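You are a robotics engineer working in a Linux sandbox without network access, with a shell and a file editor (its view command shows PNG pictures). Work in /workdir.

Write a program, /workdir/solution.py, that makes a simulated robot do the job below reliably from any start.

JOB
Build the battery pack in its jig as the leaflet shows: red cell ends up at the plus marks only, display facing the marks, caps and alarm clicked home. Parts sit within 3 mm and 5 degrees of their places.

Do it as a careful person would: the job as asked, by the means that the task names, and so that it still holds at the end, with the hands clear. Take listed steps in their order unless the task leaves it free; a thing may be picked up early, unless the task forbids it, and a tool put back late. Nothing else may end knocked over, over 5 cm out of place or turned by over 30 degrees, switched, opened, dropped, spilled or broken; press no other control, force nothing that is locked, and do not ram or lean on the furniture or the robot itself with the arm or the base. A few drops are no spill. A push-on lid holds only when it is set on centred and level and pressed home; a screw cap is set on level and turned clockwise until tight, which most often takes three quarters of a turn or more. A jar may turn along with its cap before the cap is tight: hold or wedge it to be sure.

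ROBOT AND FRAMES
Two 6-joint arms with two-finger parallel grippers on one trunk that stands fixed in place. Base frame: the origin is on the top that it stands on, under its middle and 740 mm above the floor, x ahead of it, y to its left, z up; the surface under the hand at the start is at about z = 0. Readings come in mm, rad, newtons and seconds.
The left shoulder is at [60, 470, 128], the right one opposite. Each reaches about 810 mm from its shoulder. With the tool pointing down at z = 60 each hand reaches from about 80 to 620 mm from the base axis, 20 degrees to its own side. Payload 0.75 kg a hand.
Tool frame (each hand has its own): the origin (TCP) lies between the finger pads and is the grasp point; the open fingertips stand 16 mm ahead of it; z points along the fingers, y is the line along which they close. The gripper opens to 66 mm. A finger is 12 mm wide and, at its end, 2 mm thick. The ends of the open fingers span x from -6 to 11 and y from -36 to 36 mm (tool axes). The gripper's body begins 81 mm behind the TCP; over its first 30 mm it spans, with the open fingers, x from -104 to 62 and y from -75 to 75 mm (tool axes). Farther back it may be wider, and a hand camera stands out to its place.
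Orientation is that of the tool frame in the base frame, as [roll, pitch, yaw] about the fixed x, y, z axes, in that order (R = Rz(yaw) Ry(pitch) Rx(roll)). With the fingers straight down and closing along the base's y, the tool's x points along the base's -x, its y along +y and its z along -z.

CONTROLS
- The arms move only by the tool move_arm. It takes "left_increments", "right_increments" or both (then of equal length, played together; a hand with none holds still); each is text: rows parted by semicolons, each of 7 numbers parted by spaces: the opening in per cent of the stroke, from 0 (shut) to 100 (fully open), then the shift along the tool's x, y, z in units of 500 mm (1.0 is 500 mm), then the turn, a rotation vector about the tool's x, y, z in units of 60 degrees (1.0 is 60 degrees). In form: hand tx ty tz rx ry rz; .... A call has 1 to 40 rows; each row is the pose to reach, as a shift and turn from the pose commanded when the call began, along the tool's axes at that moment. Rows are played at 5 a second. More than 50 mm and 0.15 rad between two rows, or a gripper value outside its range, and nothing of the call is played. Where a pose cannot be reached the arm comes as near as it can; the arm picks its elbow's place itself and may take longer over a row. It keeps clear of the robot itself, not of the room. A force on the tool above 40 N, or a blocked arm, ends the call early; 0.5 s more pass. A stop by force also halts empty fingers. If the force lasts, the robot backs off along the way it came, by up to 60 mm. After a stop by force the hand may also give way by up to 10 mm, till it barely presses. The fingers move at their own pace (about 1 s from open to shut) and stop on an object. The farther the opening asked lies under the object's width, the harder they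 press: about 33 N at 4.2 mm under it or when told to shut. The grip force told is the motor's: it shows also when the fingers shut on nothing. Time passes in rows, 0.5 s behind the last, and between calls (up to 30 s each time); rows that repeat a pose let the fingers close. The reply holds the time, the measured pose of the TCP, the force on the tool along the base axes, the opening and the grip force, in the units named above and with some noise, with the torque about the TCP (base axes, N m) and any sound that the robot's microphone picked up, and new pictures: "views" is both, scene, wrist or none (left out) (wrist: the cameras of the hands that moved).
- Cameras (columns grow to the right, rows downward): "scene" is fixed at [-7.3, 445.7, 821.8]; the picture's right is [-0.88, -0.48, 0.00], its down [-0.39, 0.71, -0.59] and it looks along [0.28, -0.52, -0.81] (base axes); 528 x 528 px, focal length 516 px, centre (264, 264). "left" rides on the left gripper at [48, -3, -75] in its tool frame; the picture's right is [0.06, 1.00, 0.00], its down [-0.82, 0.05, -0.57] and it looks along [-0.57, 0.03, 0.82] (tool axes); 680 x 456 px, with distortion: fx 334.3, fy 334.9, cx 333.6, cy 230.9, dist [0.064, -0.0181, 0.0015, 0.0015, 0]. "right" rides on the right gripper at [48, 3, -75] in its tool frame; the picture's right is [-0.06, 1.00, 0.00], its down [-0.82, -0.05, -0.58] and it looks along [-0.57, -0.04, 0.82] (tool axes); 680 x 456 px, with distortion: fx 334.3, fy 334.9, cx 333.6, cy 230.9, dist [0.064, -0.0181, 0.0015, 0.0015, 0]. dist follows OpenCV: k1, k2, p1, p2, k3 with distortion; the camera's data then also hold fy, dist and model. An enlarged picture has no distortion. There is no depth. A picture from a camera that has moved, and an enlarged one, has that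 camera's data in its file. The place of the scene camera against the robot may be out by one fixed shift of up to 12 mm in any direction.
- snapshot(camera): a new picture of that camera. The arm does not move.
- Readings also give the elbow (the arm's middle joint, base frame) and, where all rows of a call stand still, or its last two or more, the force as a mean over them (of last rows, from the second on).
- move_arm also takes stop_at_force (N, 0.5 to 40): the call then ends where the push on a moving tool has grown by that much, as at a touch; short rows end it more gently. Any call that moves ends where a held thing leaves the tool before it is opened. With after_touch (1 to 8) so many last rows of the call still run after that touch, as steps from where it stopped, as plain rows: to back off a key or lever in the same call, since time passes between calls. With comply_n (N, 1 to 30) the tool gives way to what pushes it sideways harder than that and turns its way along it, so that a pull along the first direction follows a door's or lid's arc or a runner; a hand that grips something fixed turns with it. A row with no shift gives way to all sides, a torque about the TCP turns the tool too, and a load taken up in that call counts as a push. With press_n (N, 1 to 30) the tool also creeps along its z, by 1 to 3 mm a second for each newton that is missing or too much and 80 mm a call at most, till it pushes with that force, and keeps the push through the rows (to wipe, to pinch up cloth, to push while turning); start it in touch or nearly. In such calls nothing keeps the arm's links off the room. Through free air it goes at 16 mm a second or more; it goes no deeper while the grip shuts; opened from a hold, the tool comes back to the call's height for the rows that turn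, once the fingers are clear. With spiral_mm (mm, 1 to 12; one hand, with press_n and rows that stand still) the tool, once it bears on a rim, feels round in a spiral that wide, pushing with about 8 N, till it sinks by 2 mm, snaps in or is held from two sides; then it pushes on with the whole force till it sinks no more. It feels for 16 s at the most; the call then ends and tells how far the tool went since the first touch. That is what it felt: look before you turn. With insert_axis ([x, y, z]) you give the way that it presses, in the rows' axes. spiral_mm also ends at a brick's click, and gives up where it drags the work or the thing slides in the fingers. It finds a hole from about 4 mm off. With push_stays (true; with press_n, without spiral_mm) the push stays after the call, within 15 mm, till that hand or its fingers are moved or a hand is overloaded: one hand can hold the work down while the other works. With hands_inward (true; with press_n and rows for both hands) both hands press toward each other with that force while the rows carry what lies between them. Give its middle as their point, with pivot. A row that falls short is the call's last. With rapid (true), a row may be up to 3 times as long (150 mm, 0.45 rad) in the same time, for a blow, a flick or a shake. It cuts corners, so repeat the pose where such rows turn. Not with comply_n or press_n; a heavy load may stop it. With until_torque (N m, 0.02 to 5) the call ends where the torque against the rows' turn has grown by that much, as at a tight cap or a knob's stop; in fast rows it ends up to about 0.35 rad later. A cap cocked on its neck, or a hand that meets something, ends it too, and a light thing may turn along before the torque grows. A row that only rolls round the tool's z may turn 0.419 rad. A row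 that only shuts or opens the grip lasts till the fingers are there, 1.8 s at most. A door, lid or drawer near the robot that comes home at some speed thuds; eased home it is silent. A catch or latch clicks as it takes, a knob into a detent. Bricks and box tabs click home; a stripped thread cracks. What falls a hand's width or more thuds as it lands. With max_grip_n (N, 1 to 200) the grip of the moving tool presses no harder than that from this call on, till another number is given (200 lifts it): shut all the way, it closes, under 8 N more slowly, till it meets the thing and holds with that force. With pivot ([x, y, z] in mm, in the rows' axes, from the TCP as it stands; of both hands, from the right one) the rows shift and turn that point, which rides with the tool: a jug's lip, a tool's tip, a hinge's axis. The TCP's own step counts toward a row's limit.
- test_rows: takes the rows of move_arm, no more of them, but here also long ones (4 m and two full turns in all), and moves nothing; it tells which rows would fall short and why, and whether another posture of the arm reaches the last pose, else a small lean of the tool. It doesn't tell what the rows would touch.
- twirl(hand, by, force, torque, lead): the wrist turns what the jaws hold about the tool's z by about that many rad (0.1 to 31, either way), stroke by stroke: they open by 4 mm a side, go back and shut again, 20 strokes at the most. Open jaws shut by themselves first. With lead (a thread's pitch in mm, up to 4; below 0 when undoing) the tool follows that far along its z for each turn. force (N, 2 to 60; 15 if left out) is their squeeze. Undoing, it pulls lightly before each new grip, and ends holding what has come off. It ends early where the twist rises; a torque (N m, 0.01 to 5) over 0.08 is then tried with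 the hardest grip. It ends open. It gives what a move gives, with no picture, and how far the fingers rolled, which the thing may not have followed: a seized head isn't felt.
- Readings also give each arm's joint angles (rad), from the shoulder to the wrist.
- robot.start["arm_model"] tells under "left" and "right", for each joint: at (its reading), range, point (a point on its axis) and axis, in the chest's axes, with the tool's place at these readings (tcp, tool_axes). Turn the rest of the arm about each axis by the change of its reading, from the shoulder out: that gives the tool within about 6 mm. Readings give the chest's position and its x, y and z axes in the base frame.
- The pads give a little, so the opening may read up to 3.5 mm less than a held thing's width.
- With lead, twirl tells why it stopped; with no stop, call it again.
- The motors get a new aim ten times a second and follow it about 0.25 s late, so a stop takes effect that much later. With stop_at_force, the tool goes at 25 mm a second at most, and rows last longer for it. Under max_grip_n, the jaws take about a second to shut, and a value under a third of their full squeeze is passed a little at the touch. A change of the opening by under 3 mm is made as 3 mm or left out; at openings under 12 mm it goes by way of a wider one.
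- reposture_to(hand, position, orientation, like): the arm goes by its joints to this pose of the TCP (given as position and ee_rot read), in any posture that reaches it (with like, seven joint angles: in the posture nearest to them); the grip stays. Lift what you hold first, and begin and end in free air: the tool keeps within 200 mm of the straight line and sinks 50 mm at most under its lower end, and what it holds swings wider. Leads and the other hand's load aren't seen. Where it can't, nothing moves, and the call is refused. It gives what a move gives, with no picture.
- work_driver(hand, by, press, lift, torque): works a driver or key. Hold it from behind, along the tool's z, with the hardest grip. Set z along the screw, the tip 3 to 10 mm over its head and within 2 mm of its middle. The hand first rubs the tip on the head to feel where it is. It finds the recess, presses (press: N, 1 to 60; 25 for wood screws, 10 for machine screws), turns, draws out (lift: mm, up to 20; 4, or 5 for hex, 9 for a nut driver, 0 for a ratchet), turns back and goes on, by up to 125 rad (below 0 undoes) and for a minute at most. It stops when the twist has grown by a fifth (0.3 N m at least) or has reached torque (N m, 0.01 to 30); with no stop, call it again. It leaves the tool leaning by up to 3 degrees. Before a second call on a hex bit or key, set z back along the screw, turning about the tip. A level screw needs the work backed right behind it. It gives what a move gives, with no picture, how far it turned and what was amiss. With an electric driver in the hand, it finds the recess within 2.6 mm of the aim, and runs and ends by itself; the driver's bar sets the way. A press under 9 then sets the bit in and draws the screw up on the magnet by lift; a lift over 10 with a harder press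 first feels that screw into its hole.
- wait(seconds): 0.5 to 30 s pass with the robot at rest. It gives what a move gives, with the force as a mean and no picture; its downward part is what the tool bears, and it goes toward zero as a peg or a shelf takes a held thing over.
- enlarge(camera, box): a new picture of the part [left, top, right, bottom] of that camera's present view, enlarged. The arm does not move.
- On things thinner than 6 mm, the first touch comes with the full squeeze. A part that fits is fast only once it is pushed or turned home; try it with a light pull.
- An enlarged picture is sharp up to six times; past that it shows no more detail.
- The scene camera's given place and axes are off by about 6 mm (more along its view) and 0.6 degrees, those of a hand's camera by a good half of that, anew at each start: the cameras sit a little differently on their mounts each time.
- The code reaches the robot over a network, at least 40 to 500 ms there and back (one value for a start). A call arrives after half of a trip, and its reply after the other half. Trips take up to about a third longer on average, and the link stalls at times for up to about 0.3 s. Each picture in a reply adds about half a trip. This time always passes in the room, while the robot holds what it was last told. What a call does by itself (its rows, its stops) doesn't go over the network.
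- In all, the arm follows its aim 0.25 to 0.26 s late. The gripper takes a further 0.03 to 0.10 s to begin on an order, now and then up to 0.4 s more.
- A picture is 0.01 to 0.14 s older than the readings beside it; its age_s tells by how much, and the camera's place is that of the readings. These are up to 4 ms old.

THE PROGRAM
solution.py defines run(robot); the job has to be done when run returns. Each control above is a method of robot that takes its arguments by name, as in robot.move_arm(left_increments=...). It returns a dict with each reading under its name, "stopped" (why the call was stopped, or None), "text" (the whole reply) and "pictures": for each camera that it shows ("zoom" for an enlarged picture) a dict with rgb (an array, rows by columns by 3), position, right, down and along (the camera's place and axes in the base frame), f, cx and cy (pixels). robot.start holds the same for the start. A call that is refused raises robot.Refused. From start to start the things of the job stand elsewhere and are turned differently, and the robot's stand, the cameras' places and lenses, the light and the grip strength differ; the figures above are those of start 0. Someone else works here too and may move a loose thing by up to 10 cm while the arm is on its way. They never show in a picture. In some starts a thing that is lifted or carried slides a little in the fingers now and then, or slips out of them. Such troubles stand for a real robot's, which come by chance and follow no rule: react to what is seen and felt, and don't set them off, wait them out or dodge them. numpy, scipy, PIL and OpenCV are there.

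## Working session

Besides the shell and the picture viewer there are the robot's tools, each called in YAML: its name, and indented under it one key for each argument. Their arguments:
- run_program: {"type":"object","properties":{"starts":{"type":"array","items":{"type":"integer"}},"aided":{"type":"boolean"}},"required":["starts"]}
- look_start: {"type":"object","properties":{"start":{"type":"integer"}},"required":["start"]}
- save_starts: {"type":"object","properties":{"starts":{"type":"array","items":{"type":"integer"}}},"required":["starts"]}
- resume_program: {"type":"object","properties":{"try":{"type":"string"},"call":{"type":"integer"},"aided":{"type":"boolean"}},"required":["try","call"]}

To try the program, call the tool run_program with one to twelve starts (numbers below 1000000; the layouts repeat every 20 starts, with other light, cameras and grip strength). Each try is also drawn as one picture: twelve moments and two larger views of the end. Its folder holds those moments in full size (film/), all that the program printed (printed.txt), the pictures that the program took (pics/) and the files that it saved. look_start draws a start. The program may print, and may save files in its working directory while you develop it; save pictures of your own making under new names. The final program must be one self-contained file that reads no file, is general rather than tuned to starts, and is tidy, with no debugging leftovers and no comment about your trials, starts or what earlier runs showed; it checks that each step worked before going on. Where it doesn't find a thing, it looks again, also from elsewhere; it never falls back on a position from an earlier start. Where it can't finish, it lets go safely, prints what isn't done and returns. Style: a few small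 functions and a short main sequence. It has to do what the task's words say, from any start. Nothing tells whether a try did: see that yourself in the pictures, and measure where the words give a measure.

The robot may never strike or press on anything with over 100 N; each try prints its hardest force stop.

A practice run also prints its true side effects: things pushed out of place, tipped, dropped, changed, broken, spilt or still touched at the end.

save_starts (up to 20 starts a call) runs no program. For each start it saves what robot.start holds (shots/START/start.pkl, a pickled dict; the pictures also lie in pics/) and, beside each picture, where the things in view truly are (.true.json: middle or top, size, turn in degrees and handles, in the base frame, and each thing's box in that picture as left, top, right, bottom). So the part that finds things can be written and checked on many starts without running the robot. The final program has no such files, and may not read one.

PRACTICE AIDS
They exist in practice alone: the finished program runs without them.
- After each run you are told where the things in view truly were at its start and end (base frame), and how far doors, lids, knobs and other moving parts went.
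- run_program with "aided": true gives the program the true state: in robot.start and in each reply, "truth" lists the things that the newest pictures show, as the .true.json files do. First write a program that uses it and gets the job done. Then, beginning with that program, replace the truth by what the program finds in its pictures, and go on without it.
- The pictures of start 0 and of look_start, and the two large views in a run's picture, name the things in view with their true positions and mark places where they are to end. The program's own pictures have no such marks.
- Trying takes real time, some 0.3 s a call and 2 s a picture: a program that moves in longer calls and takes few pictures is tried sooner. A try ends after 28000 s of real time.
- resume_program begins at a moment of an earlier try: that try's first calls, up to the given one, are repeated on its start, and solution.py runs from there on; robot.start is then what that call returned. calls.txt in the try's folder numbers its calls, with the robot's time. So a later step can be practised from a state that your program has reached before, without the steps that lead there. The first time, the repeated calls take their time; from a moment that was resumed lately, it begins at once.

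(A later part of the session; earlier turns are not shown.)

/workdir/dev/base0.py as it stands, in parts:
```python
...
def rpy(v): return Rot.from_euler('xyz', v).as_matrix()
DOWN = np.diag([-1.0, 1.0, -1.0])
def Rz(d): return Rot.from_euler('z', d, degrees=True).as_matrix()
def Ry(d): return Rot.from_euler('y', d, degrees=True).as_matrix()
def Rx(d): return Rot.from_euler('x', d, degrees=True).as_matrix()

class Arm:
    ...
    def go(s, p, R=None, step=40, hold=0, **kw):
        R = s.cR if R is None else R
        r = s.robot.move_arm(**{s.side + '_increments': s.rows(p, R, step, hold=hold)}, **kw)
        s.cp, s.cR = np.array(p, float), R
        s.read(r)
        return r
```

View /workdir/pics/t.png

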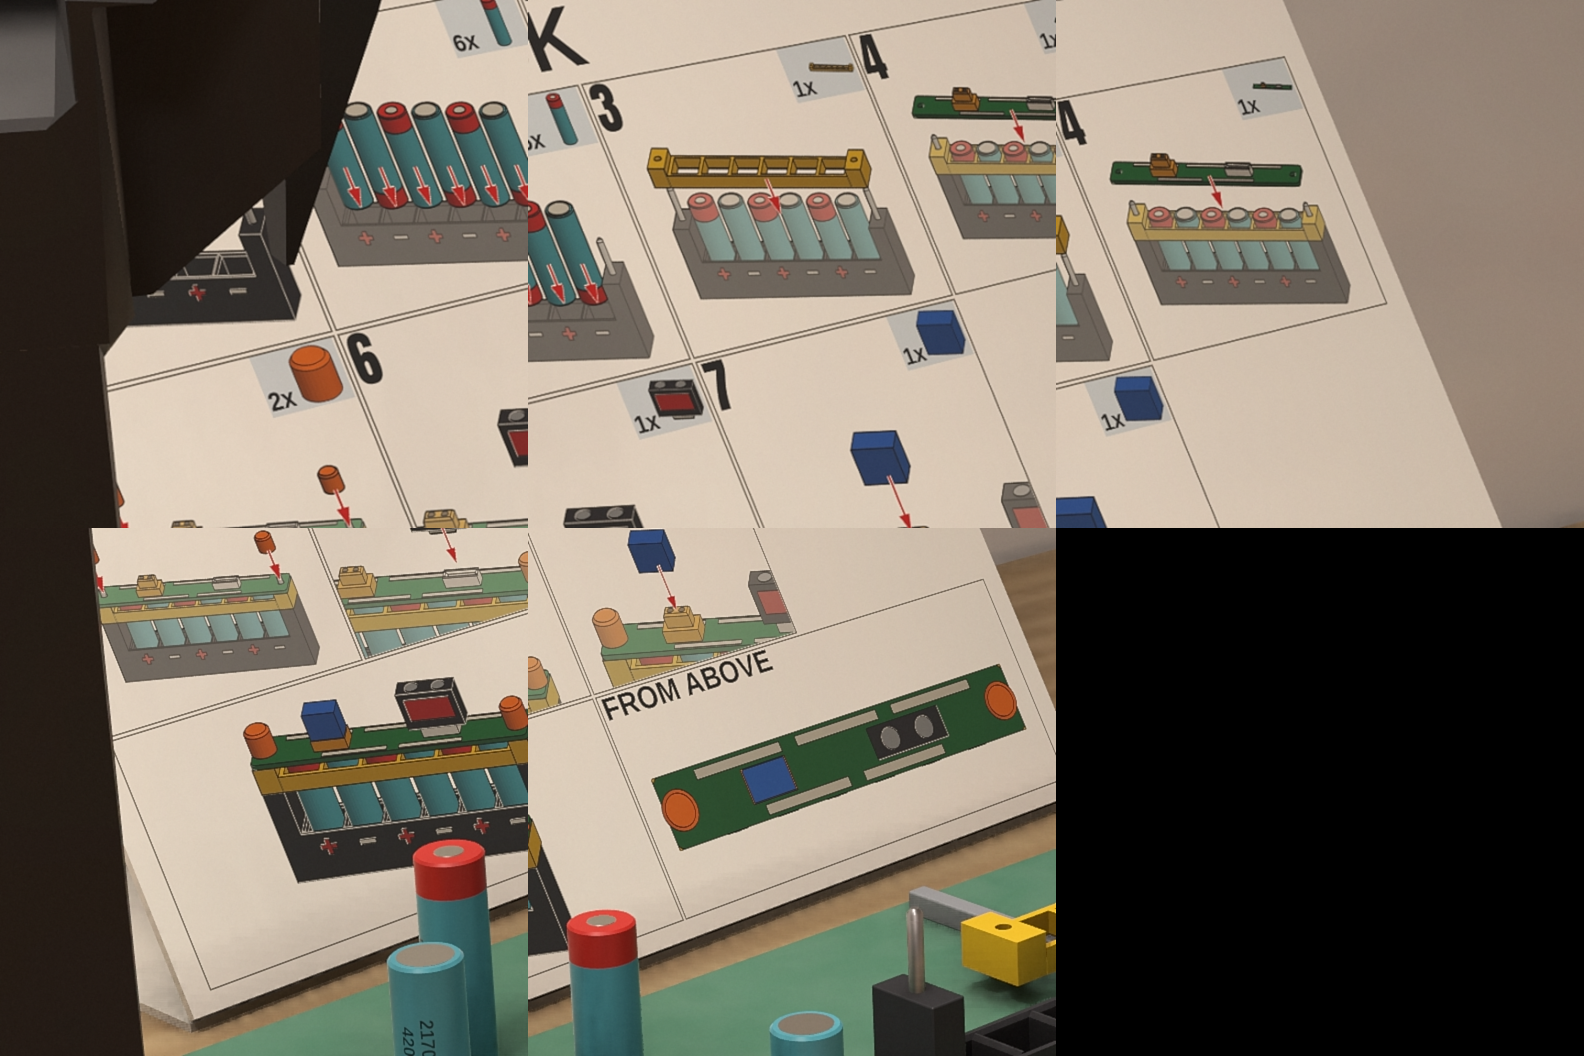

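```bash
cd /workdir; cat >> dev/base0.py <<'EOF'

def project(pic, P):
    d = np.array(P, float) - pic['position']
    return np.array([pic['cx'] + pic['f'] * (d @ pic['right']) / (d @ pic['along']), pic['cy'] + pic['f'] * (d @ pic['down']) / (d @ pic['along'])]), d @ pic['along']
def zoom_on(robot, pic, cam, P, size):
    uv, z = project(pic, P); h, w = pic['rgb'].shape[:2]
    a = size * pic['f'] / z / 2; b = a * h / w
    box = [max(0, uv[0] - a), max(0, uv[1] - b), min(w, uv[0] + a), min(h, uv[1] + b)]
    return robot.enlarge(camera=cam, box=[int(v) for v in box])
def look_at(arm, P, R, dist, up=18):
    ray = Ry(0) @ np.array([-np.sin(np.radians(35 - up)), 0, np.cos(np.radians(35 - up))])
    return np.array(P) - R @ (np.array([48, 0, -75]) + ray * dist)
EOF
cat dev/base0.py > solution.py; cat >> solution.py <<'EOF'

def run(robot):
    L, R = Arm(robot, 'left'), Arm(robot, 'right')
    L.go([250, 350, 300], Rz(-20) @ DOWN)
    def view(A, P, Rm, dist, size):
        r = A.go(look_at(A, P, Rm, dist), Rm, views='wrist', hold=2)
        print(P, A.cp.round(), A.p, r['stopped'])
        zoom_on(robot, r['pictures'][A.side], A.side, P, size)
    view(R, [282, -25, 50], Ry(17) @ DOWN, 230, 240)
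    view(R, [282, -25, 50], Ry(-20) @ DOWN, 230, 240)
    view(R, [282, -25, 50], Rz(70) @ Ry(-10) @ DOWN, 230, 240)
    view(R, [423, -137, 27], Ry(17) @ DOWN, 200, 220)
    view(R, [423, -137, 27], Ry(-20) @ DOWN, 200, 220)
    view(R, [285, -215, 25], Ry(17) @ DOWN, 170, 90)
    view(R, [285, -215, 25], Ry(-20) @ DOWN, 170, 90)
    view(R, [258, -297, 16], Rz(70) @ Ry(-20) @ DOWN, 170, 70)
    view(R, [258, -297, 16], Rz(-90) @ Ry(-20) @ DOWN, 170, 70)
    view(R, [210, -204, 16], Ry(-20) @ DOWN, 170, 70)
    R.go([200, -350, 300], Rz(20) @ DOWN, views='scene')
    view(L, [165, 83, 8], Ry(17) @ DOWN, 200, 220)
    view(L, [165, 83, 8], Ry(-20) @ DOWN, 200, 220)
    view(L, [295, 162, 30], Ry(0) @ DOWN, 260, 240)
EOF
```

```text
(no output)
```

run_program:
  starts: [0]

```text
start 0: the program ran to its end; ended at 46 s after 28 calls; force stops 0; side effects: none; picture: runs/003_start0/film.png
truly, at the start (base frame, mm): battery cell middle [265.0, 207.0, 44.0], turned -90.0 degrees; battery cell middle [265.0, 117.0, 44.0], turned -65.0 degrees; battery cell middle [397.0, 176.0, 44.0], turned 27.0 degrees; battery cell middle [265.0, 162.0, 44.0], turned -15.0 degrees; battery cell middle [379.0, 113.0, 44.0], turned 44.0 degrees; battery cell middle [325.0, 207.0, 44.0], turned 35.0 degrees; cell spacer middle [165.0, 83.0, 8.0], turned 80.0 degrees; contact board middle [423.0, -137.0, 27.0], turned -90.0 degrees; lock cap middle [201.0, -141.0, 16.0], turned 89.0 degrees; lock cap middle [210.0, -204.0, 16.0], turned 16.0 degrees; socket cap middle [258.0, -297.0, 16.0], turned 159.0 degrees; voltage alarm middle [285.0, -215.0, 25.0], turned -90.0 degrees; cell case middle [282.0, -25.0, 52.0], turned -90.0 degrees; green project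 board middle [327.0, -25.0, 12.0], turned -90.0 degrees; battery pack leaflet middle [599.0, 0.0, 133.0], turned -98.0 degrees; blue club t-shirt middle [342.0, 426.0, 39.0], its own corners (two of the hem, then the upper outer ends) [[347.0, 507.0, 6.0], [365.0, 431.0, 5.0], [244.0, 410.0, 5.0], [415.0, 487.0, 7.0]], the middle of its top edge [289.0, 334.0, 6.0], 17% lying open
truly, at the end (base frame, mm): battery cell middle [265.0, 207.0, 44.0], turned -90.0 degrees; battery cell middle [265.0, 117.0, 44.0], turned -65.0 degrees; battery cell middle [397.0, 176.0, 44.0], turned 27.0 degrees; battery cell middle [265.0, 162.0, 44.0], turned -15.0 degrees; battery cell middle [379.0, 113.0, 44.0], turned 44.0 degrees; battery cell middle [325.0, 207.0, 44.0], turned 35.0 degrees; cell spacer middle [165.0, 83.0, 8.0], turned 80.0 degrees; contact board middle [423.0, -137.0, 27.0], turned -90.0 degrees; lock cap middle [201.0, -141.0, 16.0], turned 89.0 degrees; lock cap middle [210.0, -204.0, 16.0], turned 16.0 degrees; socket cap middle [258.0, -297.0, 16.0], turned 159.0 degrees; voltage alarm middle [285.0, -215.0, 25.0], turned -90.0 degrees; cell case middle [282.0, -25.0, 52.0], turned -90.0 degrees; green project board middle [327.0, -25.0, 12.0], turned -90.0 degrees; landing pad middle [307.0, -463.0, 24.0], its own corners [[316.0, -469.0, 1.0], [233.0, -375.0, 10.0], [296.0, -412.0, 90.0], [411.0, -577.0, 1.0]], 19% lying open; blue club t-shirt middle [342.0, 426.0, 39.0], its own corners (two of the hem, then the upper outer ends) [[347.0, 507.0, 6.0], [365.0, 431.0, 5.0], [244.0, 410.0, 5.0], [415.0, 487.0, 7.0]], the middle of its top edge [289.0, 334.0, 6.0], 17% lying open
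[282, -25, 50] [306. -25. 194.] [306.9 -26.3 195.3] None
[282, -25, 50] [214. -25. 180.] [213.3 -23.8 172. ] None
[282, -25, 50] [267. -66. 189.] [266.4 -68.1 185.1] None
[423, -137, 27] [ 447. -137.  141.] [ 448.6 -137.   140.2] None
[423, -137, 27] [ 373. -137.  133.] [ 373.  -137.   126.6] None
[285, -215, 25] [ 309. -215.  109.] [ 309.7 -213.5  109.7] None
[285, -215, 25] [ 253. -215.  107.] [ 253.7 -213.9  106.4] None
[258, -297, 16] [ 247. -327.   98.] [ 248.1 -324.9   99.3] None
[258, -297, 16] [ 258. -265.   98.] [ 257.  -266.6   99.1] None
[210, -204, 16] [ 178. -204.   98.] [ 179.3 -203.7   97.6] None
[165, 83, 8] [189.  83. 122.] [188.7  85.4 122.5] None
[165, 83, 8] [115.  83. 114.] [115.6  81.2 110.4] None
[295, 162, 30] [267. 162. 204.] [266.3 163.5 204. ] None
```

```bash
cd /workdir; cat > dev/mont.py <<'EOF'
import sys,cv2,numpy as np
def mont(files,cols=2,out='pics/t.png',rot=False,scale=1):
    g=[cv2.imread(f) if isinstance(f,str) else f for f in files]
    if rot: g=[np.ascontiguousarray(i[::-1,::-1]) for i in g]
    if scale!=1: g=[cv2.resize(i,None,fx=scale,fy=scale,interpolation=cv2.INTER_AREA if scale<1 else cv2.INTER_CUBIC) for i in g]
    H=max(i.shape[0] for i in g);W=max(i.shape[1] for i in g)
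    g=[cv2.copyMakeBorder(i,0,H-i.shape[0],0,W-i.shape[1],cv2.BORDER_CONSTANT) for i in g]
    while len(g)%cols: g.append(np.zeros_like(g[0]))
    cv2.imwrite(out,np.vstack([np.hstack(g[k:k+cols]) for k in range(0,len(g),cols)]))
if __name__=='__main__':
    a=sys.argv[1:]; o={}
    while a[0].startswith('-'):
        k=a.pop(0)
        if k=='-r': o['rot']=True
        if k=='-c': o['cols']=int(a.pop(0))
        if k=='-s': o['scale']=float(a.pop(0))
        if k=='-o': o['out']=a.pop(0)
    mont(a,**o)
EOF
cd runs/003_start0/pics; ls *.png | tr '\n' ' '; cd /workdir; P=runs/003_start0/pics; python3 dev/mont.py -r $P/003_zoom.png $P/005_zoom.png $P/007_zoom.png $P/009_zoom.png $P/011_zoom.png $P/013_zoom.png; python3 dev/mont.py -r -o pics/u.png $P/015_zoom.png $P/017_zoom.png $P/019_zoom.png $P/024_zoom.png $P/026_zoom.png $P/028_zoom.png
```

```text
000_left.png 000_right.png 000_scene.png 002_right.png 003_zoom.png 004_right.png 006_zoom.png 007_right.png 008_zoom.png 009_right.png 011_zoom.png 012_right.png 013_zoom.png 014_right.png 016_zoom.png 017_right.png 018_zoom.png 019_right.png 021_zoom.png 022_right.png 024_zoom.png 025_right.png 026_zoom.png 027_scene.png 028_left.png 029_zoom.png 030_left.png 032_zoom.png 033_left.png 034_zoom.png [ WARN:0@0.017] global loadsave.cpp:275 findDecoder imread_('runs/003_start0/pics/005_zoom.png'): can't open/read file: check file path/integrity
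[ WARN:0@0.017] global loadsave.cpp:275 findDecoder imread_('runs/003_start0/pics/007_zoom.png'): can't open/read file: check file path/integrity
[ WARN:0@0.017] global loadsave.cpp:275 findDecoder imread_('runs/003_start0/pics/009_zoom.png'): can't open/read file: check file path/integrity
Traceback (most recent call last):
  File "/workdir/dev/mont.py", line 18, in <module>
    mont(a,**o)
    ~~~~^^^^^^^
  File "/workdir/dev/mont.py", line 4, in mont
    if rot: g=[np.ascontiguousarray(i[::-1,::-1]) for i in g]
                                    ~^^^^^^^^^^^
TypeError: 'NoneType' object is not subscriptable
[ WARN:0@0.007] global loadsave.cpp:275 findDecoder imread_('runs/003_start0/pics/015_zoom.png'): can't open/read file: check file path/integrity
[ WARN:0@0.007] global loadsave.cpp:275 findDecoder imread_('runs/003_start0/pics/017_zoom.png'): can't open/read file: check file path/integrity
[ WARN:0@0.007] global loadsave.cpp:275 findDecoder imread_('runs/003_start0/pics/019_zoom.png'): can't open/read file: check file path/integrity
[ WARN:0@0.026] global loadsave.cpp:275 findDecoder imread_('runs/003_start0/pics/028_zoom.png'): can't open/read file: check file path/integrity
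Traceback (most recent call last):
  File "/workdir/dev/mont.py", line 18, in <module>
    mont(a,**o)
    ~~~~^^^^^^^
  File "/workdir/dev/mont.py", line 4, in mont
    if rot: g=[np.ascontiguousarray(i[::-1,::-1]) for i in g]
                                    ~^^^^^^^^^^^
TypeError: 'NoneType' object is not subscriptable
```

View /workdir/pics/t.png

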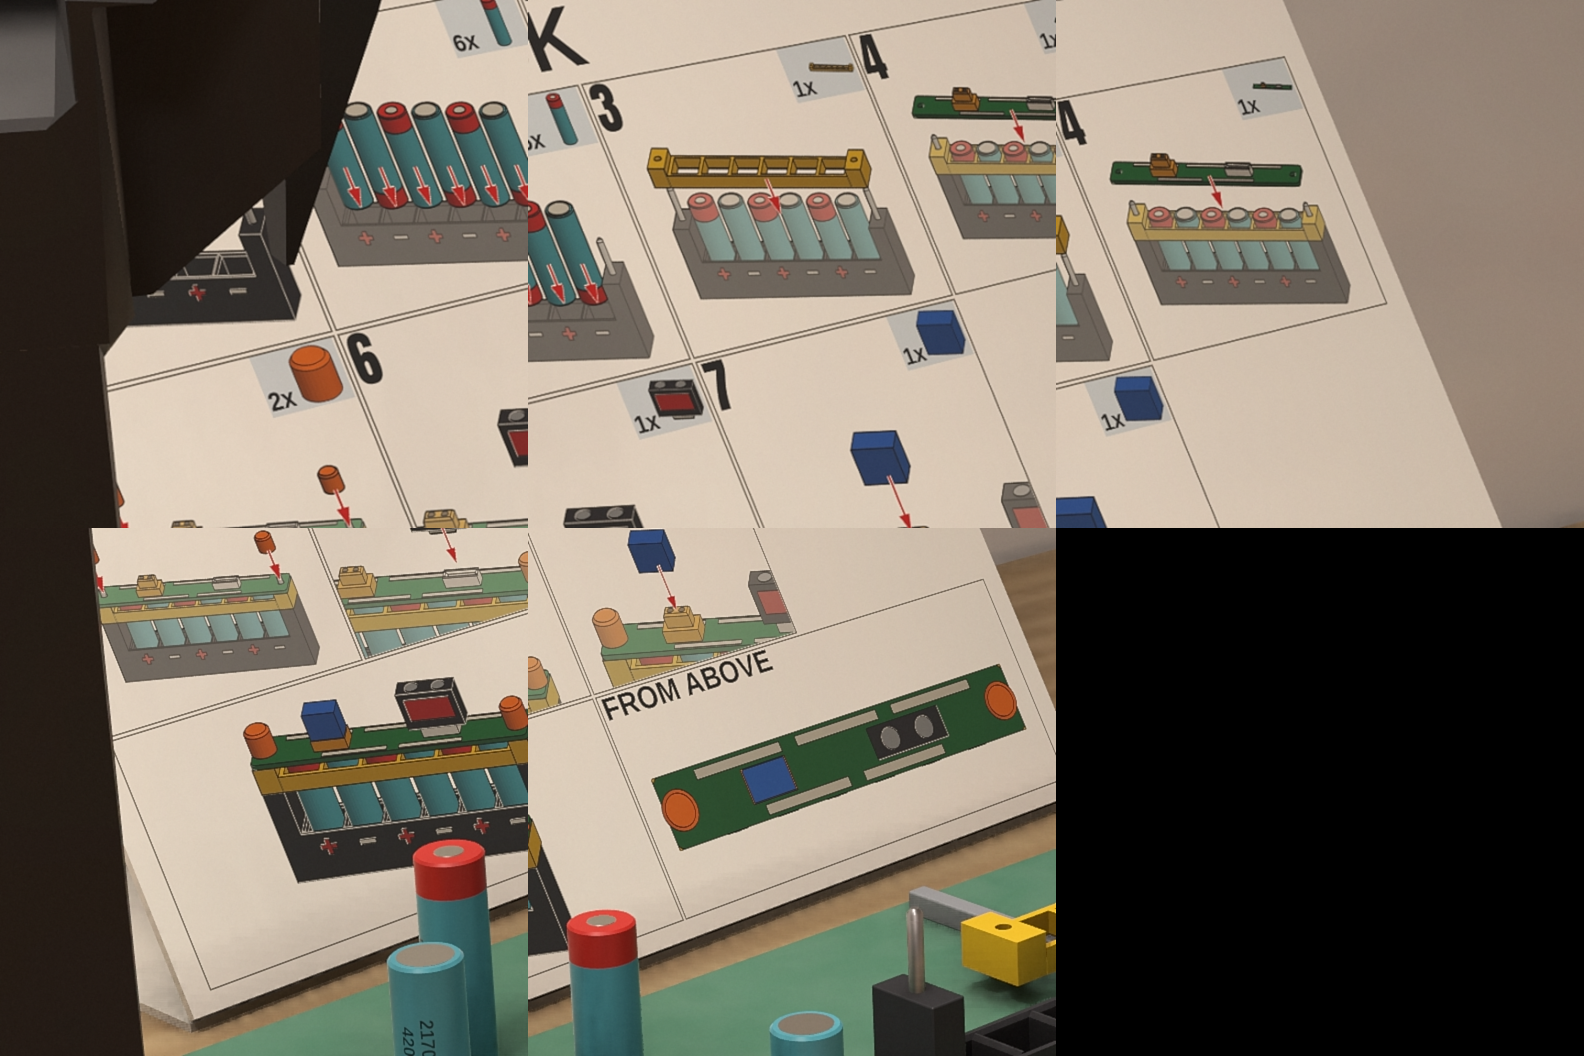

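View /workdir/pics/u.png

```text
The path /workdir/pics/u.png does not exist. Please provide a valid path.
```

```bash
cd /workdir; P=runs/003_start0/pics; Z=($(ls $P/*_zoom.png)); python3 dev/mont.py -r ${Z[@]:0:6}; python3 dev/mont.py -r -o pics/u.png ${Z[@]:6:3} ${Z[@]:10:3}
```

```text
(no output)
```

View /workdir/pics/t.png

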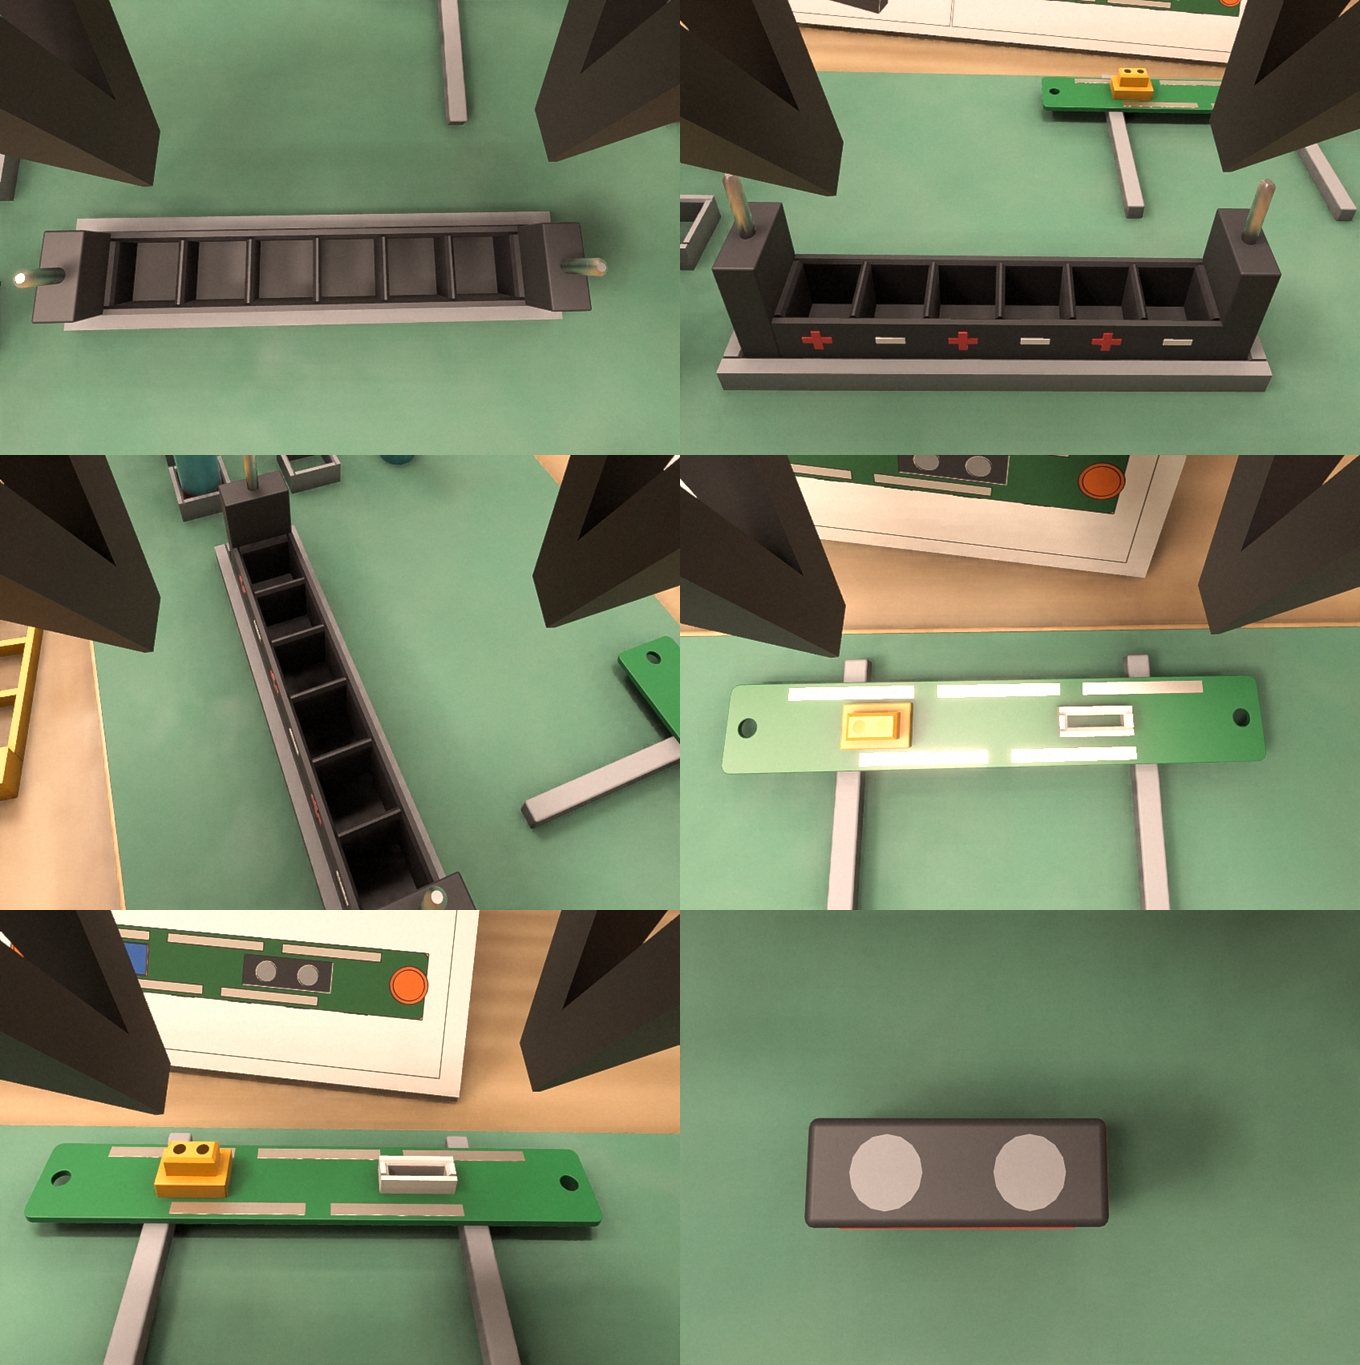

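View /workdir/pics/u.png

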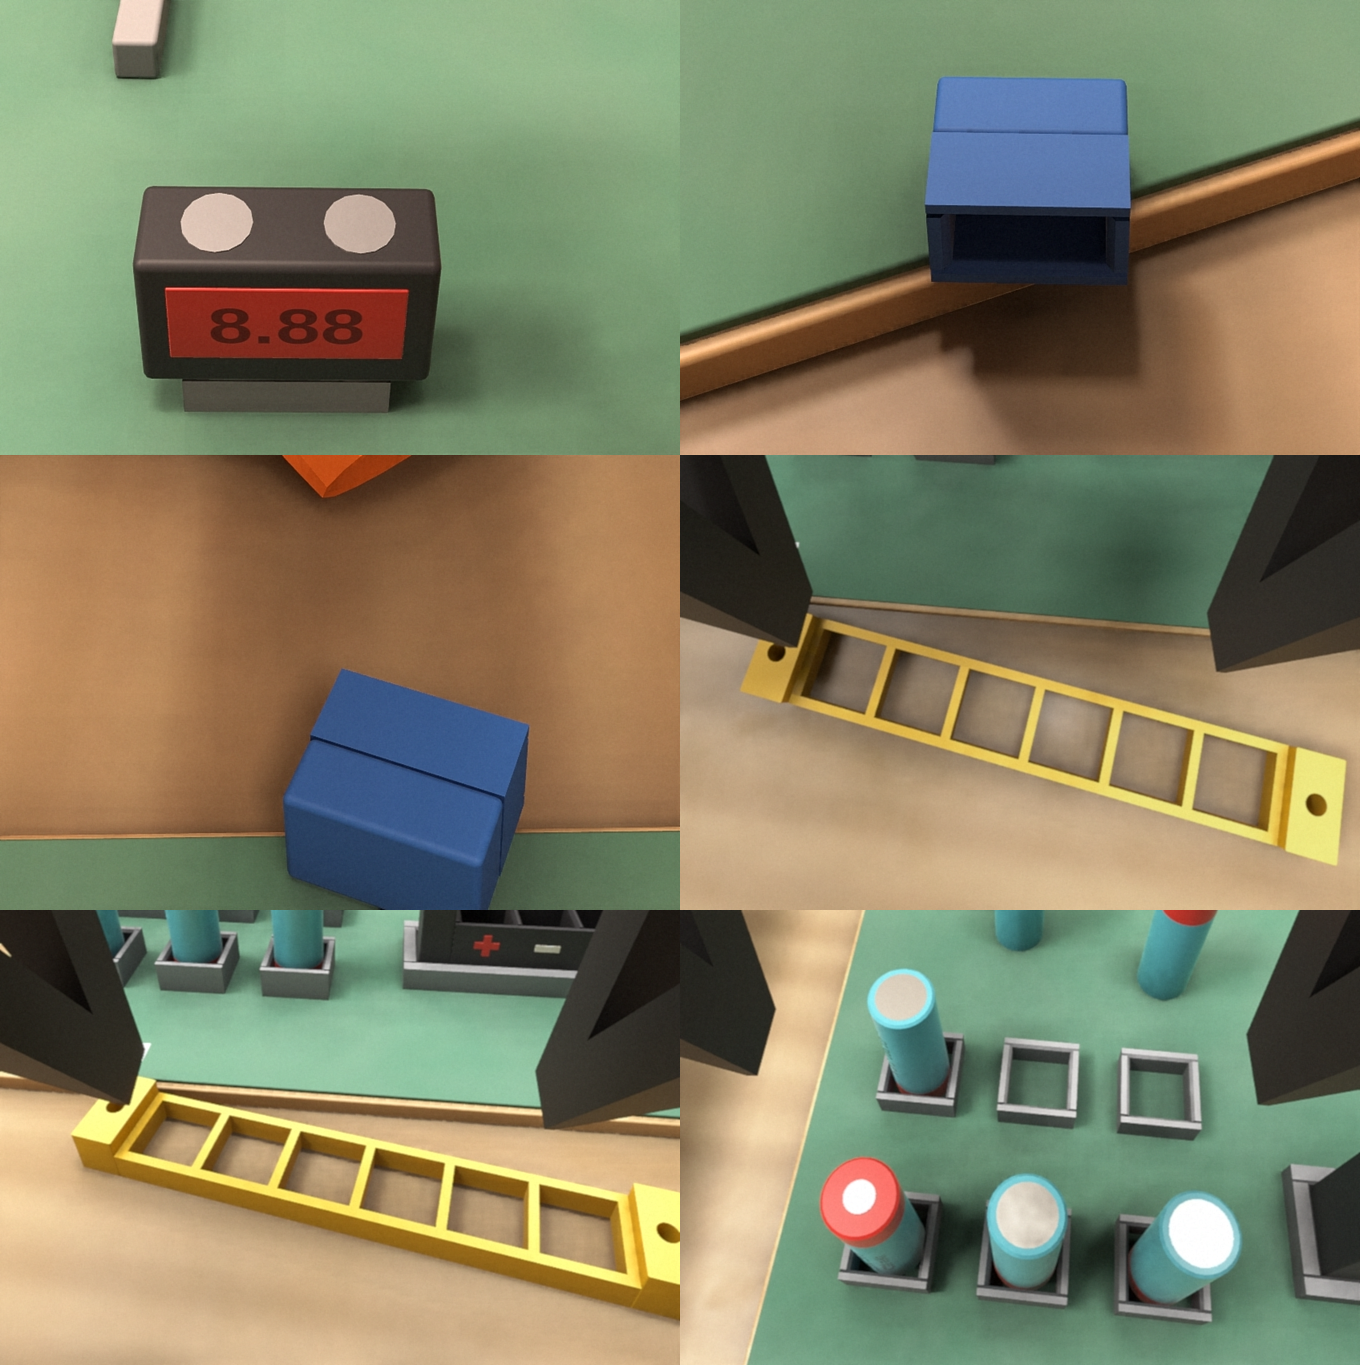

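```bash
cd /workdir; cat > dev/kin0.py <<'EOF'
UP_LEN, UP_ANG, FORE, HAND = np.hypot(300, 60), np.arctan2(60, 300), 300.0, 199.7
def rv(v): return Rot.from_rotvec(v).as_matrix()
def fk(side, q):
    s = -1 if side == 'left' else 1
    R = rv([0, 0, s * q[0]]) @ rv([0, q[1], 0]); p = np.array([60, -470.0 * s, 128]) + R @ [60, 0, 300]
    R = R @ rv([0, q[2], 0]); p = p + R @ [0, 0, FORE]
    R = R @ rv([0, 0, s * q[3]]) @ rv([0, q[4], 0]) @ rv([0, 0, s * q[5]])
    return p + R @ [0, 0, HAND], R
def ik(side, p, R):
    s = -1 if side == 'left' else 1
    w = p - R[:, 2] * HAND - [60, -470.0 * s, 128]
    a = np.arctan2(w[1], w[0]); r = np.hypot(w[0], w[1]); d = np.linalg.norm(w)
    if d > UP_LEN + FORE - 1: return None
    bend = np.arccos((d * d - UP_LEN ** 2 - FORE ** 2) / (2 * UP_LEN * FORE))
    q1 = np.arctan2(r, w[2]) - np.arctan2(FORE * np.sin(bend), UP_LEN + FORE * np.cos(bend)) - UP_ANG
    q2 = bend + UP_ANG
    M = (rv([0, 0, a]) @ rv([0, q1 + q2, 0])).T @ R
    e = Rot.from_matrix(M).as_euler('ZYZ')
    return np.array([s * a, q1, q2, s * e[0], e[1], s * e[2]])
def joints(r, side): return np.delete(np.array(r[side + '_joint angles']), 2)
EOF
cat dev/base0.py dev/kin0.py > /tmp/a.py; cat >> /tmp/a.py <<'EOF'
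for i in range(0,20,5):
    s=pickle.load(open(f'shots/{i}/start.pkl','rb'))
    for side in ('left','right'):
        q=joints(s,side); p,R=fk(side,q)
        print(side,(p-s[side+'_position']).round(1),np.degrees(Rot.from_matrix(R.T@rpy(s[side+'_ee_rot'])).as_rotvec()).round(2),(ik(side,np.array(s[side+'_position']),rpy(s[side+'_ee_rot']))-q).round(4))
        pic=s['pictures'][side]; Rr=rpy(s[side+'_ee_rot'])
        print('   ',(Rr.T@(pic['position']-s[side+'_position'])).round(1),(Rr.T@pic['along']).round(4),(Rr.T@pic['right']).round(4),pic['f'],pic['fy'],pic['cx'],pic['cy'],pic['dist'])
EOF
python3 /tmp/a.py
```

```text
left [ 0.1 -0.5 -0.3] [ 0.02 -0.03 -0.02] [-0.0007 -0.0017  0.0011 -0.0002  0.0001 -0.0004]
    [ 48.1  -2.7 -74.8] [-0.5731  0.0362  0.8186] [ 6.20e-02  9.98e-01 -8.00e-04] 334.3 334.9 333.6 230.9 [ 0.064  -0.0181  0.0015  0.0015  0.    ]
right [0.5 0.  0.1] [-0.05 -0.01 -0.04] [ 0.0007 -0.0025  0.0044  0.0004 -0.0027  0.0002]
    [ 47.2   2.6 -74.7] [-0.5733 -0.0337  0.8186] [-5.920e-02  9.983e-01 -2.000e-04] 334.3 334.9 333.6 230.9 [ 0.064  -0.0181  0.0015  0.0015  0.    ]
left [ 0.2 -0.1 -0.5] [ 0.1  -0.1   0.04] [-0.0001 -0.0025  0.0015  0.0003 -0.0014 -0.0008]
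    [ 47.7  -2.9 -74.4] [-0.5746  0.0358  0.8177] [ 6.120e-02  9.981e-01 -7.000e-04] 334.3 334.9 333.6 230.9 [ 0.064  -0.0181  0.0015  0.0015  0.    ]
right [ 0.4  0.2 -0.3] [0.01 0.03 0.08] [ 0.0003 -0.0016  0.0018  0.0003  0.0002  0.0017]
    [ 47.4   2.3 -74.4] [-0.5745 -0.0343  0.8178] [-5.900e-02  9.982e-01  2.000e-04] 334.3 334.9 333.6 230.9 [ 0.064  -0.0181  0.0015  0.0015  0.    ]
left [ 0.1 -0.7 -0.3] [-0.06 -0.06 -0.08] [-0.0002 -0.0016  0.0008 -0.0016  0.0009  0.0008]
    [ 48.   -2.8 -74.7] [-0.5745  0.0328  0.8177] [0.0587 0.9983 0.0012] 334.3 334.9 333.6 230.9 [ 0.064  -0.0181  0.0015  0.0015  0.    ]
right [ 0.3  0.  -0.9] [-0.06 -0.1   0.08] [ 0.0007 -0.0022  0.0009 -0.0008 -0.0006  0.0018]
    [ 48.1   1.9 -74.5] [-0.5742 -0.0347  0.8179] [-6.050e-02  9.981e-01 -2.000e-04] 334.3 334.9 333.6 230.9 [ 0.064  -0.0181  0.0015  0.0015  0.    ]
left [ 0.1 -0.7 -0.1] [-0.05 -0.05 -0.02] [-0.0005 -0.0019  0.002  -0.0013 -0.0003 -0.0003]
    [ 48.   -2.8 -74.7] [-0.5741  0.035   0.8181] [6.150e-02 9.981e-01 3.000e-04] 334.3 334.9 333.6 230.9 [ 0.064  -0.0181  0.0015  0.0015  0.    ]
right [ 0.3  0.4 -0.1] [ 0.07 -0.09  0.11] [ 0.0009 -0.0025  0.0039 -0.0021 -0.0014  0.0022]
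    [ 47.    3.  -74.6] [-0.5736 -0.0325  0.8184] [-5.780e-02  9.984e-01 -7.000e-04] 334.3 334.9 333.6 230.9 [ 0.064  -0.0181  0.0015  0.0015  0.    ]
```

```bash
cd /workdir; cat dev/base0.py dev/kin0.py > solution.py; cat >> solution.py <<'EOF'

def run(robot):
    L, R = Arm(robot, 'left'), Arm(robot, 'right')
    log = []
    def rec(A, r, tag, z=None):
        log.append(dict(side=A.side, tag=tag, cp=A.cp.copy(), cR=A.cR.copy(), r=r, zoom=z))
    home = {'left': ([250, 380, 300], Rz(-20) @ DOWN), 'right': ([250, -380, 300], Rz(20) @ DOWN)}
    rng = np.random.default_rng(1)
    L.go(*home['left'])
    for A in (R, L):
        s = -1 if A.side == 'left' else 1
        n = 0
        while n < 22:
            P = np.array([290, -25 - s * 40, 30]) + rng.uniform(-1, 1, 3) * [40, 80, 0]
            Rm = Rz(s * 50 + rng.uniform(-110, 110)) @ Ry(rng.uniform(-35, 40)) @ Rx(rng.uniform(-15, 15)) @ DOWN
            p = look_at(A, P, Rm, rng.uniform(230, 330), up=10)
            q = ik(A.side, p, Rm)
            if q is None or p[2] < 170 or p[0] < 170 or p[0] > 400 or abs(q[3]) > 1.5 or not 0.4 < q[4] < 2.1 or abs(q[5]) > 2.6 or q[2] < 0.35: continue
            q0 = ik(A.side, A.cp, A.cR)
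            if abs(q[5] - q0[5]) > 2.2: continue
            r = A.go(p, Rm, hold=2, views='wrist'); rec(A, r, 'cal'); n += 1
            print(A.side, (A.p - A.cp).round(1), 'dq(mrad)', ((joints(r, A.side) - q) * 1000).round(0), r['stopped'])
        if A is R:
            Rm = Ry(-10) @ DOWN; p0 = np.array([275, -40, 150.0])
            A.go(p0 + [0, 0, 60], Rm)
            A.go(p0, Rm)
            for ax in range(3):
                for d in (2, 4, 6, 4, 2, 0, -2, -4, -6, -4, -2, 0):
                    r = A.go(p0 + np.eye(3)[ax] * d, Rm, hold=1, views='wrist'); rec(A, r, 'hyst')
                    print(ax, d, (A.p - p0).round(1), ((joints(r, A.side) - ik(A.side, A.cp, Rm)) * 1000).round(0), r['right_wrist_force'])
        A.go(*home[A.side])
    r = robot.snapshot(camera='scene'); rec(L, r, 'scene')
    pickle.dump(log, open('log.pkl', 'wb'))
EOF
```

```text
(no output)
```

run_program:
  starts: [0]

```text
start 0: the program ran to its end; ended at 192 s after 86 calls; force stops 0; side effects: none; picture: runs/004_start0/film.png
truly, at the start (base frame, mm): battery cell middle [265.0, 207.0, 44.0], turned -90.0 degrees; battery cell middle [265.0, 117.0, 44.0], turned -65.0 degrees; battery cell middle [397.0, 176.0, 44.0], turned 27.0 degrees; battery cell middle [265.0, 162.0, 44.0], turned -15.0 degrees; battery cell middle [379.0, 113.0, 44.0], turned 44.0 degrees; battery cell middle [325.0, 207.0, 44.0], turned 35.0 degrees; cell spacer middle [165.0, 83.0, 8.0], turned 80.0 degrees; contact board middle [423.0, -137.0, 27.0], turned -90.0 degrees; lock cap middle [201.0, -141.0, 16.0], turned 89.0 degrees; lock cap middle [210.0, -204.0, 16.0], turned 16.0 degrees; socket cap middle [258.0, -297.0, 16.0], turned 159.0 degrees; voltage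 alarm middle [285.0, -215.0, 25.0], turned -90.0 degrees; cell case middle [282.0, -25.0, 52.0], turned -90.0 degrees; green project board middle [327.0, -25.0, 12.0], turned -90.0 degrees; battery pack leaflet middle [599.0, 0.0, 133.0], turned -98.0 degrees; blue club t-shirt middle [342.0, 426.0, 39.0], its own corners (two of the hem, then the upper outer ends) [[347.0, 507.0, 6.0], [365.0, 431.0, 5.0], [244.0, 410.0, 5.0], [415.0, 487.0, 7.0]], the middle of its top edge [289.0, 334.0, 6.0], 17% lying open
truly, at the end (base frame, mm): battery cell middle [265.0, 207.0, 44.0], turned -90.0 degrees; battery cell middle [265.0, 117.0, 44.0], turned -65.0 degrees; battery cell middle [397.0, 176.0, 44.0], turned 27.0 degrees; battery cell middle [265.0, 162.0, 44.0], turned -15.0 degrees; battery cell middle [379.0, 113.0, 44.0], turned 44.0 degrees; battery cell middle [325.0, 207.0, 44.0], turned 35.0 degrees; cell spacer middle [165.0, 83.0, 8.0], turned 80.0 degrees; contact board middle [423.0, -137.0, 27.0], turned -90.0 degrees; lock cap middle [201.0, -141.0, 16.0], turned 89.0 degrees; lock cap middle [210.0, -204.0, 16.0], turned 16.0 degrees; socket cap middle [258.0, -297.0, 16.0], turned 159.0 degrees; voltage alarm middle [285.0, -215.0, 25.0], turned -90.0 degrees; blue club t-shirt middle [342.0, 426.0, 39.0], its own corners (two of the hem, then the upper outer ends) [[347.0, 507.0, 6.0], [365.0, 431.0, 5.0], [244.0, 410.0, 5.0], [415.0, 487.0, 7.0]], the middle of its top edge [289.0, 334.0, 6.0], 17% lying open; landing pad middle [307.0, -463.0, 24.0], its own corners [[316.0, -469.0, 1.0], [233.0, -375.0, 10.0], [296.0, -412.0, 90.0], [411.0, -577.0, 1.0]], 19% lying open; shirt tub middle [332.0, 435.0, 43.0], turned 180.0 degrees
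4 -7.1] [ 3. 18. -5. -2.  0.  2.] [7.2, 15.2, 1.2]
1 -6 [-0.4 -4.6 -6.7] [ 2. 18. -5. -2. -1.  1.] [6.6, 16.3, 1.6]
1 -4 [-0.4 -4.7 -6.5] [ 1. 11.  7. -2. -5. -0.] [2.1, 5.8, -1.8]
1 -2 [ 0.2 -3.7 -4.9] [-1.  3. 12. -2. -7. -1.] [-1.8, -5.5, -4.3]
1 0 [ 0.3 -1.7 -1.4] [-1. -4. 11. -2. -8. -2.] [-3.2, -9.1, -5.2]
2 2 [ 0.3 -1.8  0.4] [-1. -3. 10. -2. -7. -1.] [-3.6, -7.8, -3.4]
2 4 [ 0.5 -1.8  1.7] [-1. -2. 10. -3. -7. -0.] [-3.9, -8.8, -3.7]
2 6 [ 0.7 -2.1  3.5] [-1. -2. 11. -3. -5.  1.] [-3.3, -8.3, -5.1]
2 4 [ 0.9 -1.7  3.7] [-1. -2.  3. -3.  0. -0.] [-0.4, 0.7, 0.0]
2 2 [ 1.2 -0.6  3.4] [-1. -3. -0. -2. -1. -1.] [2.7, 6.4, 3.2]
2 0 [ 1.3 -0.1  3.2] [-1. -4. -5. -2.  1. -2.] [2.2, 4.9, 3.7]
2 -2 [ 1.1 -0.1  1. ] [-1. -5. -4. -2.  0. -3.] [1.8, 4.4, 4.9]
2 -4 [1.1 0.5 0.3] [-1. -4. -6. -2. -0. -4.] [1.4, 2.5, 4.3]
2 -6 [ 1.1  0.6 -0.6] [-1. -5. -7. -2.  3. -3.] [0.7, 1.2, 4.1]
2 -4 [ 1.   0.4 -1. ] [-1. -4. -2. -2. -3. -2.] [1.5, 3.2, 2.8]
2 -2 [ 0.4 -0.6 -1.5] [-1. -3.  3. -2. -5. -1.] [-0.7, -1.0, -0.6]
2 0 [ 0.2 -1.2 -1.4] [-1. -2.  9. -2. -8. -0.] [-1.9, -4.6, -2.7]
left [ 1.1  2.5 -0.6] dq(mrad) [-5. -4.  5. -2. -3.  4.] None
left [1.1 1.5 0.4] dq(mrad) [ 1. -0. -0. -9.  3. -4.] None
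left [-1.6  0.7 -0.4] dq(mrad) [ 4.  1. -1. -7.  5.  2.] None
left [-0.3 -0.1  1. ] dq(mrad) [  2.  12. -24.  -3.  16.   4.] None
left [ 1.  -1.4 -4.7] dq(mrad) [ 3. 16. -4. -5. -1.  7.] None
left [-0.5  1.6  0.4] dq(mrad) [ 2. -4.  4. -6.  2. -2.] None
left [  2.6  -2.  -12.2] dq(mrad) [  0.  39. -28.   2.  13.  10.] None
left [  0.7  -3.2 -10.9] dq(mrad) [  4.  33. -18.  -4.   8.   7.] None
left [ 0.4 -1.9 -2.2] dq(mrad) [ 4. 10. -4. -2. -4.  4.] None
left [-0.2  2.   0.6] dq(mrad) [-1. -7.  8. -2. -5. -3.] None
left [-0.5  1.6  0.4] dq(mrad) [ 3. -1.  1. -5.  6.  0.] None
left [ 2.4 -0.6 -8.2] dq(mrad) [-3. 24. -8. -0.  3. -4.] None
left [1.4 1.8 0. ] dq(mrad) [-2.  0. -2. -3.  3.  0.] None
left [ 0.4 -0.1  0.9] dq(mrad) [  1.   9. -18.  -4.  14.   1.] None
left [-0.9 -2.2 -9.4] dq(mrad) [  4.  30. -13.  -5.  11.   0.] None
left [ 1.2 -1.3 -9. ] dq(mrad) [ 1. 21. -2. -3.  1.  2.] None
left [-0.1  0.4  0.9] dq(mrad) [ 0. -3.  2. -0. -3. -4.] None
left [ 0.8 -1.7 -6. ] dq(mrad) [  5.  18.  -6. -12.   4.  10.] None
left [-0.6 -0.5  0.5] dq(mrad) [ 4. -1.  1. -4. -3.  0.] None
left [ 0.2 -2.4 -3.5] dq(mrad) [ 3. 16. -6. -2.  4.  1.] None
left [-0.3 -1.4  1.1] dq(mrad) [  5.  20. -40.  -5.  24.  -5.] None
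left [ 0.6 -1.1 -6.1] dq(mrad) [  4.  17.  -4. -10.  -1.   8.] None
```

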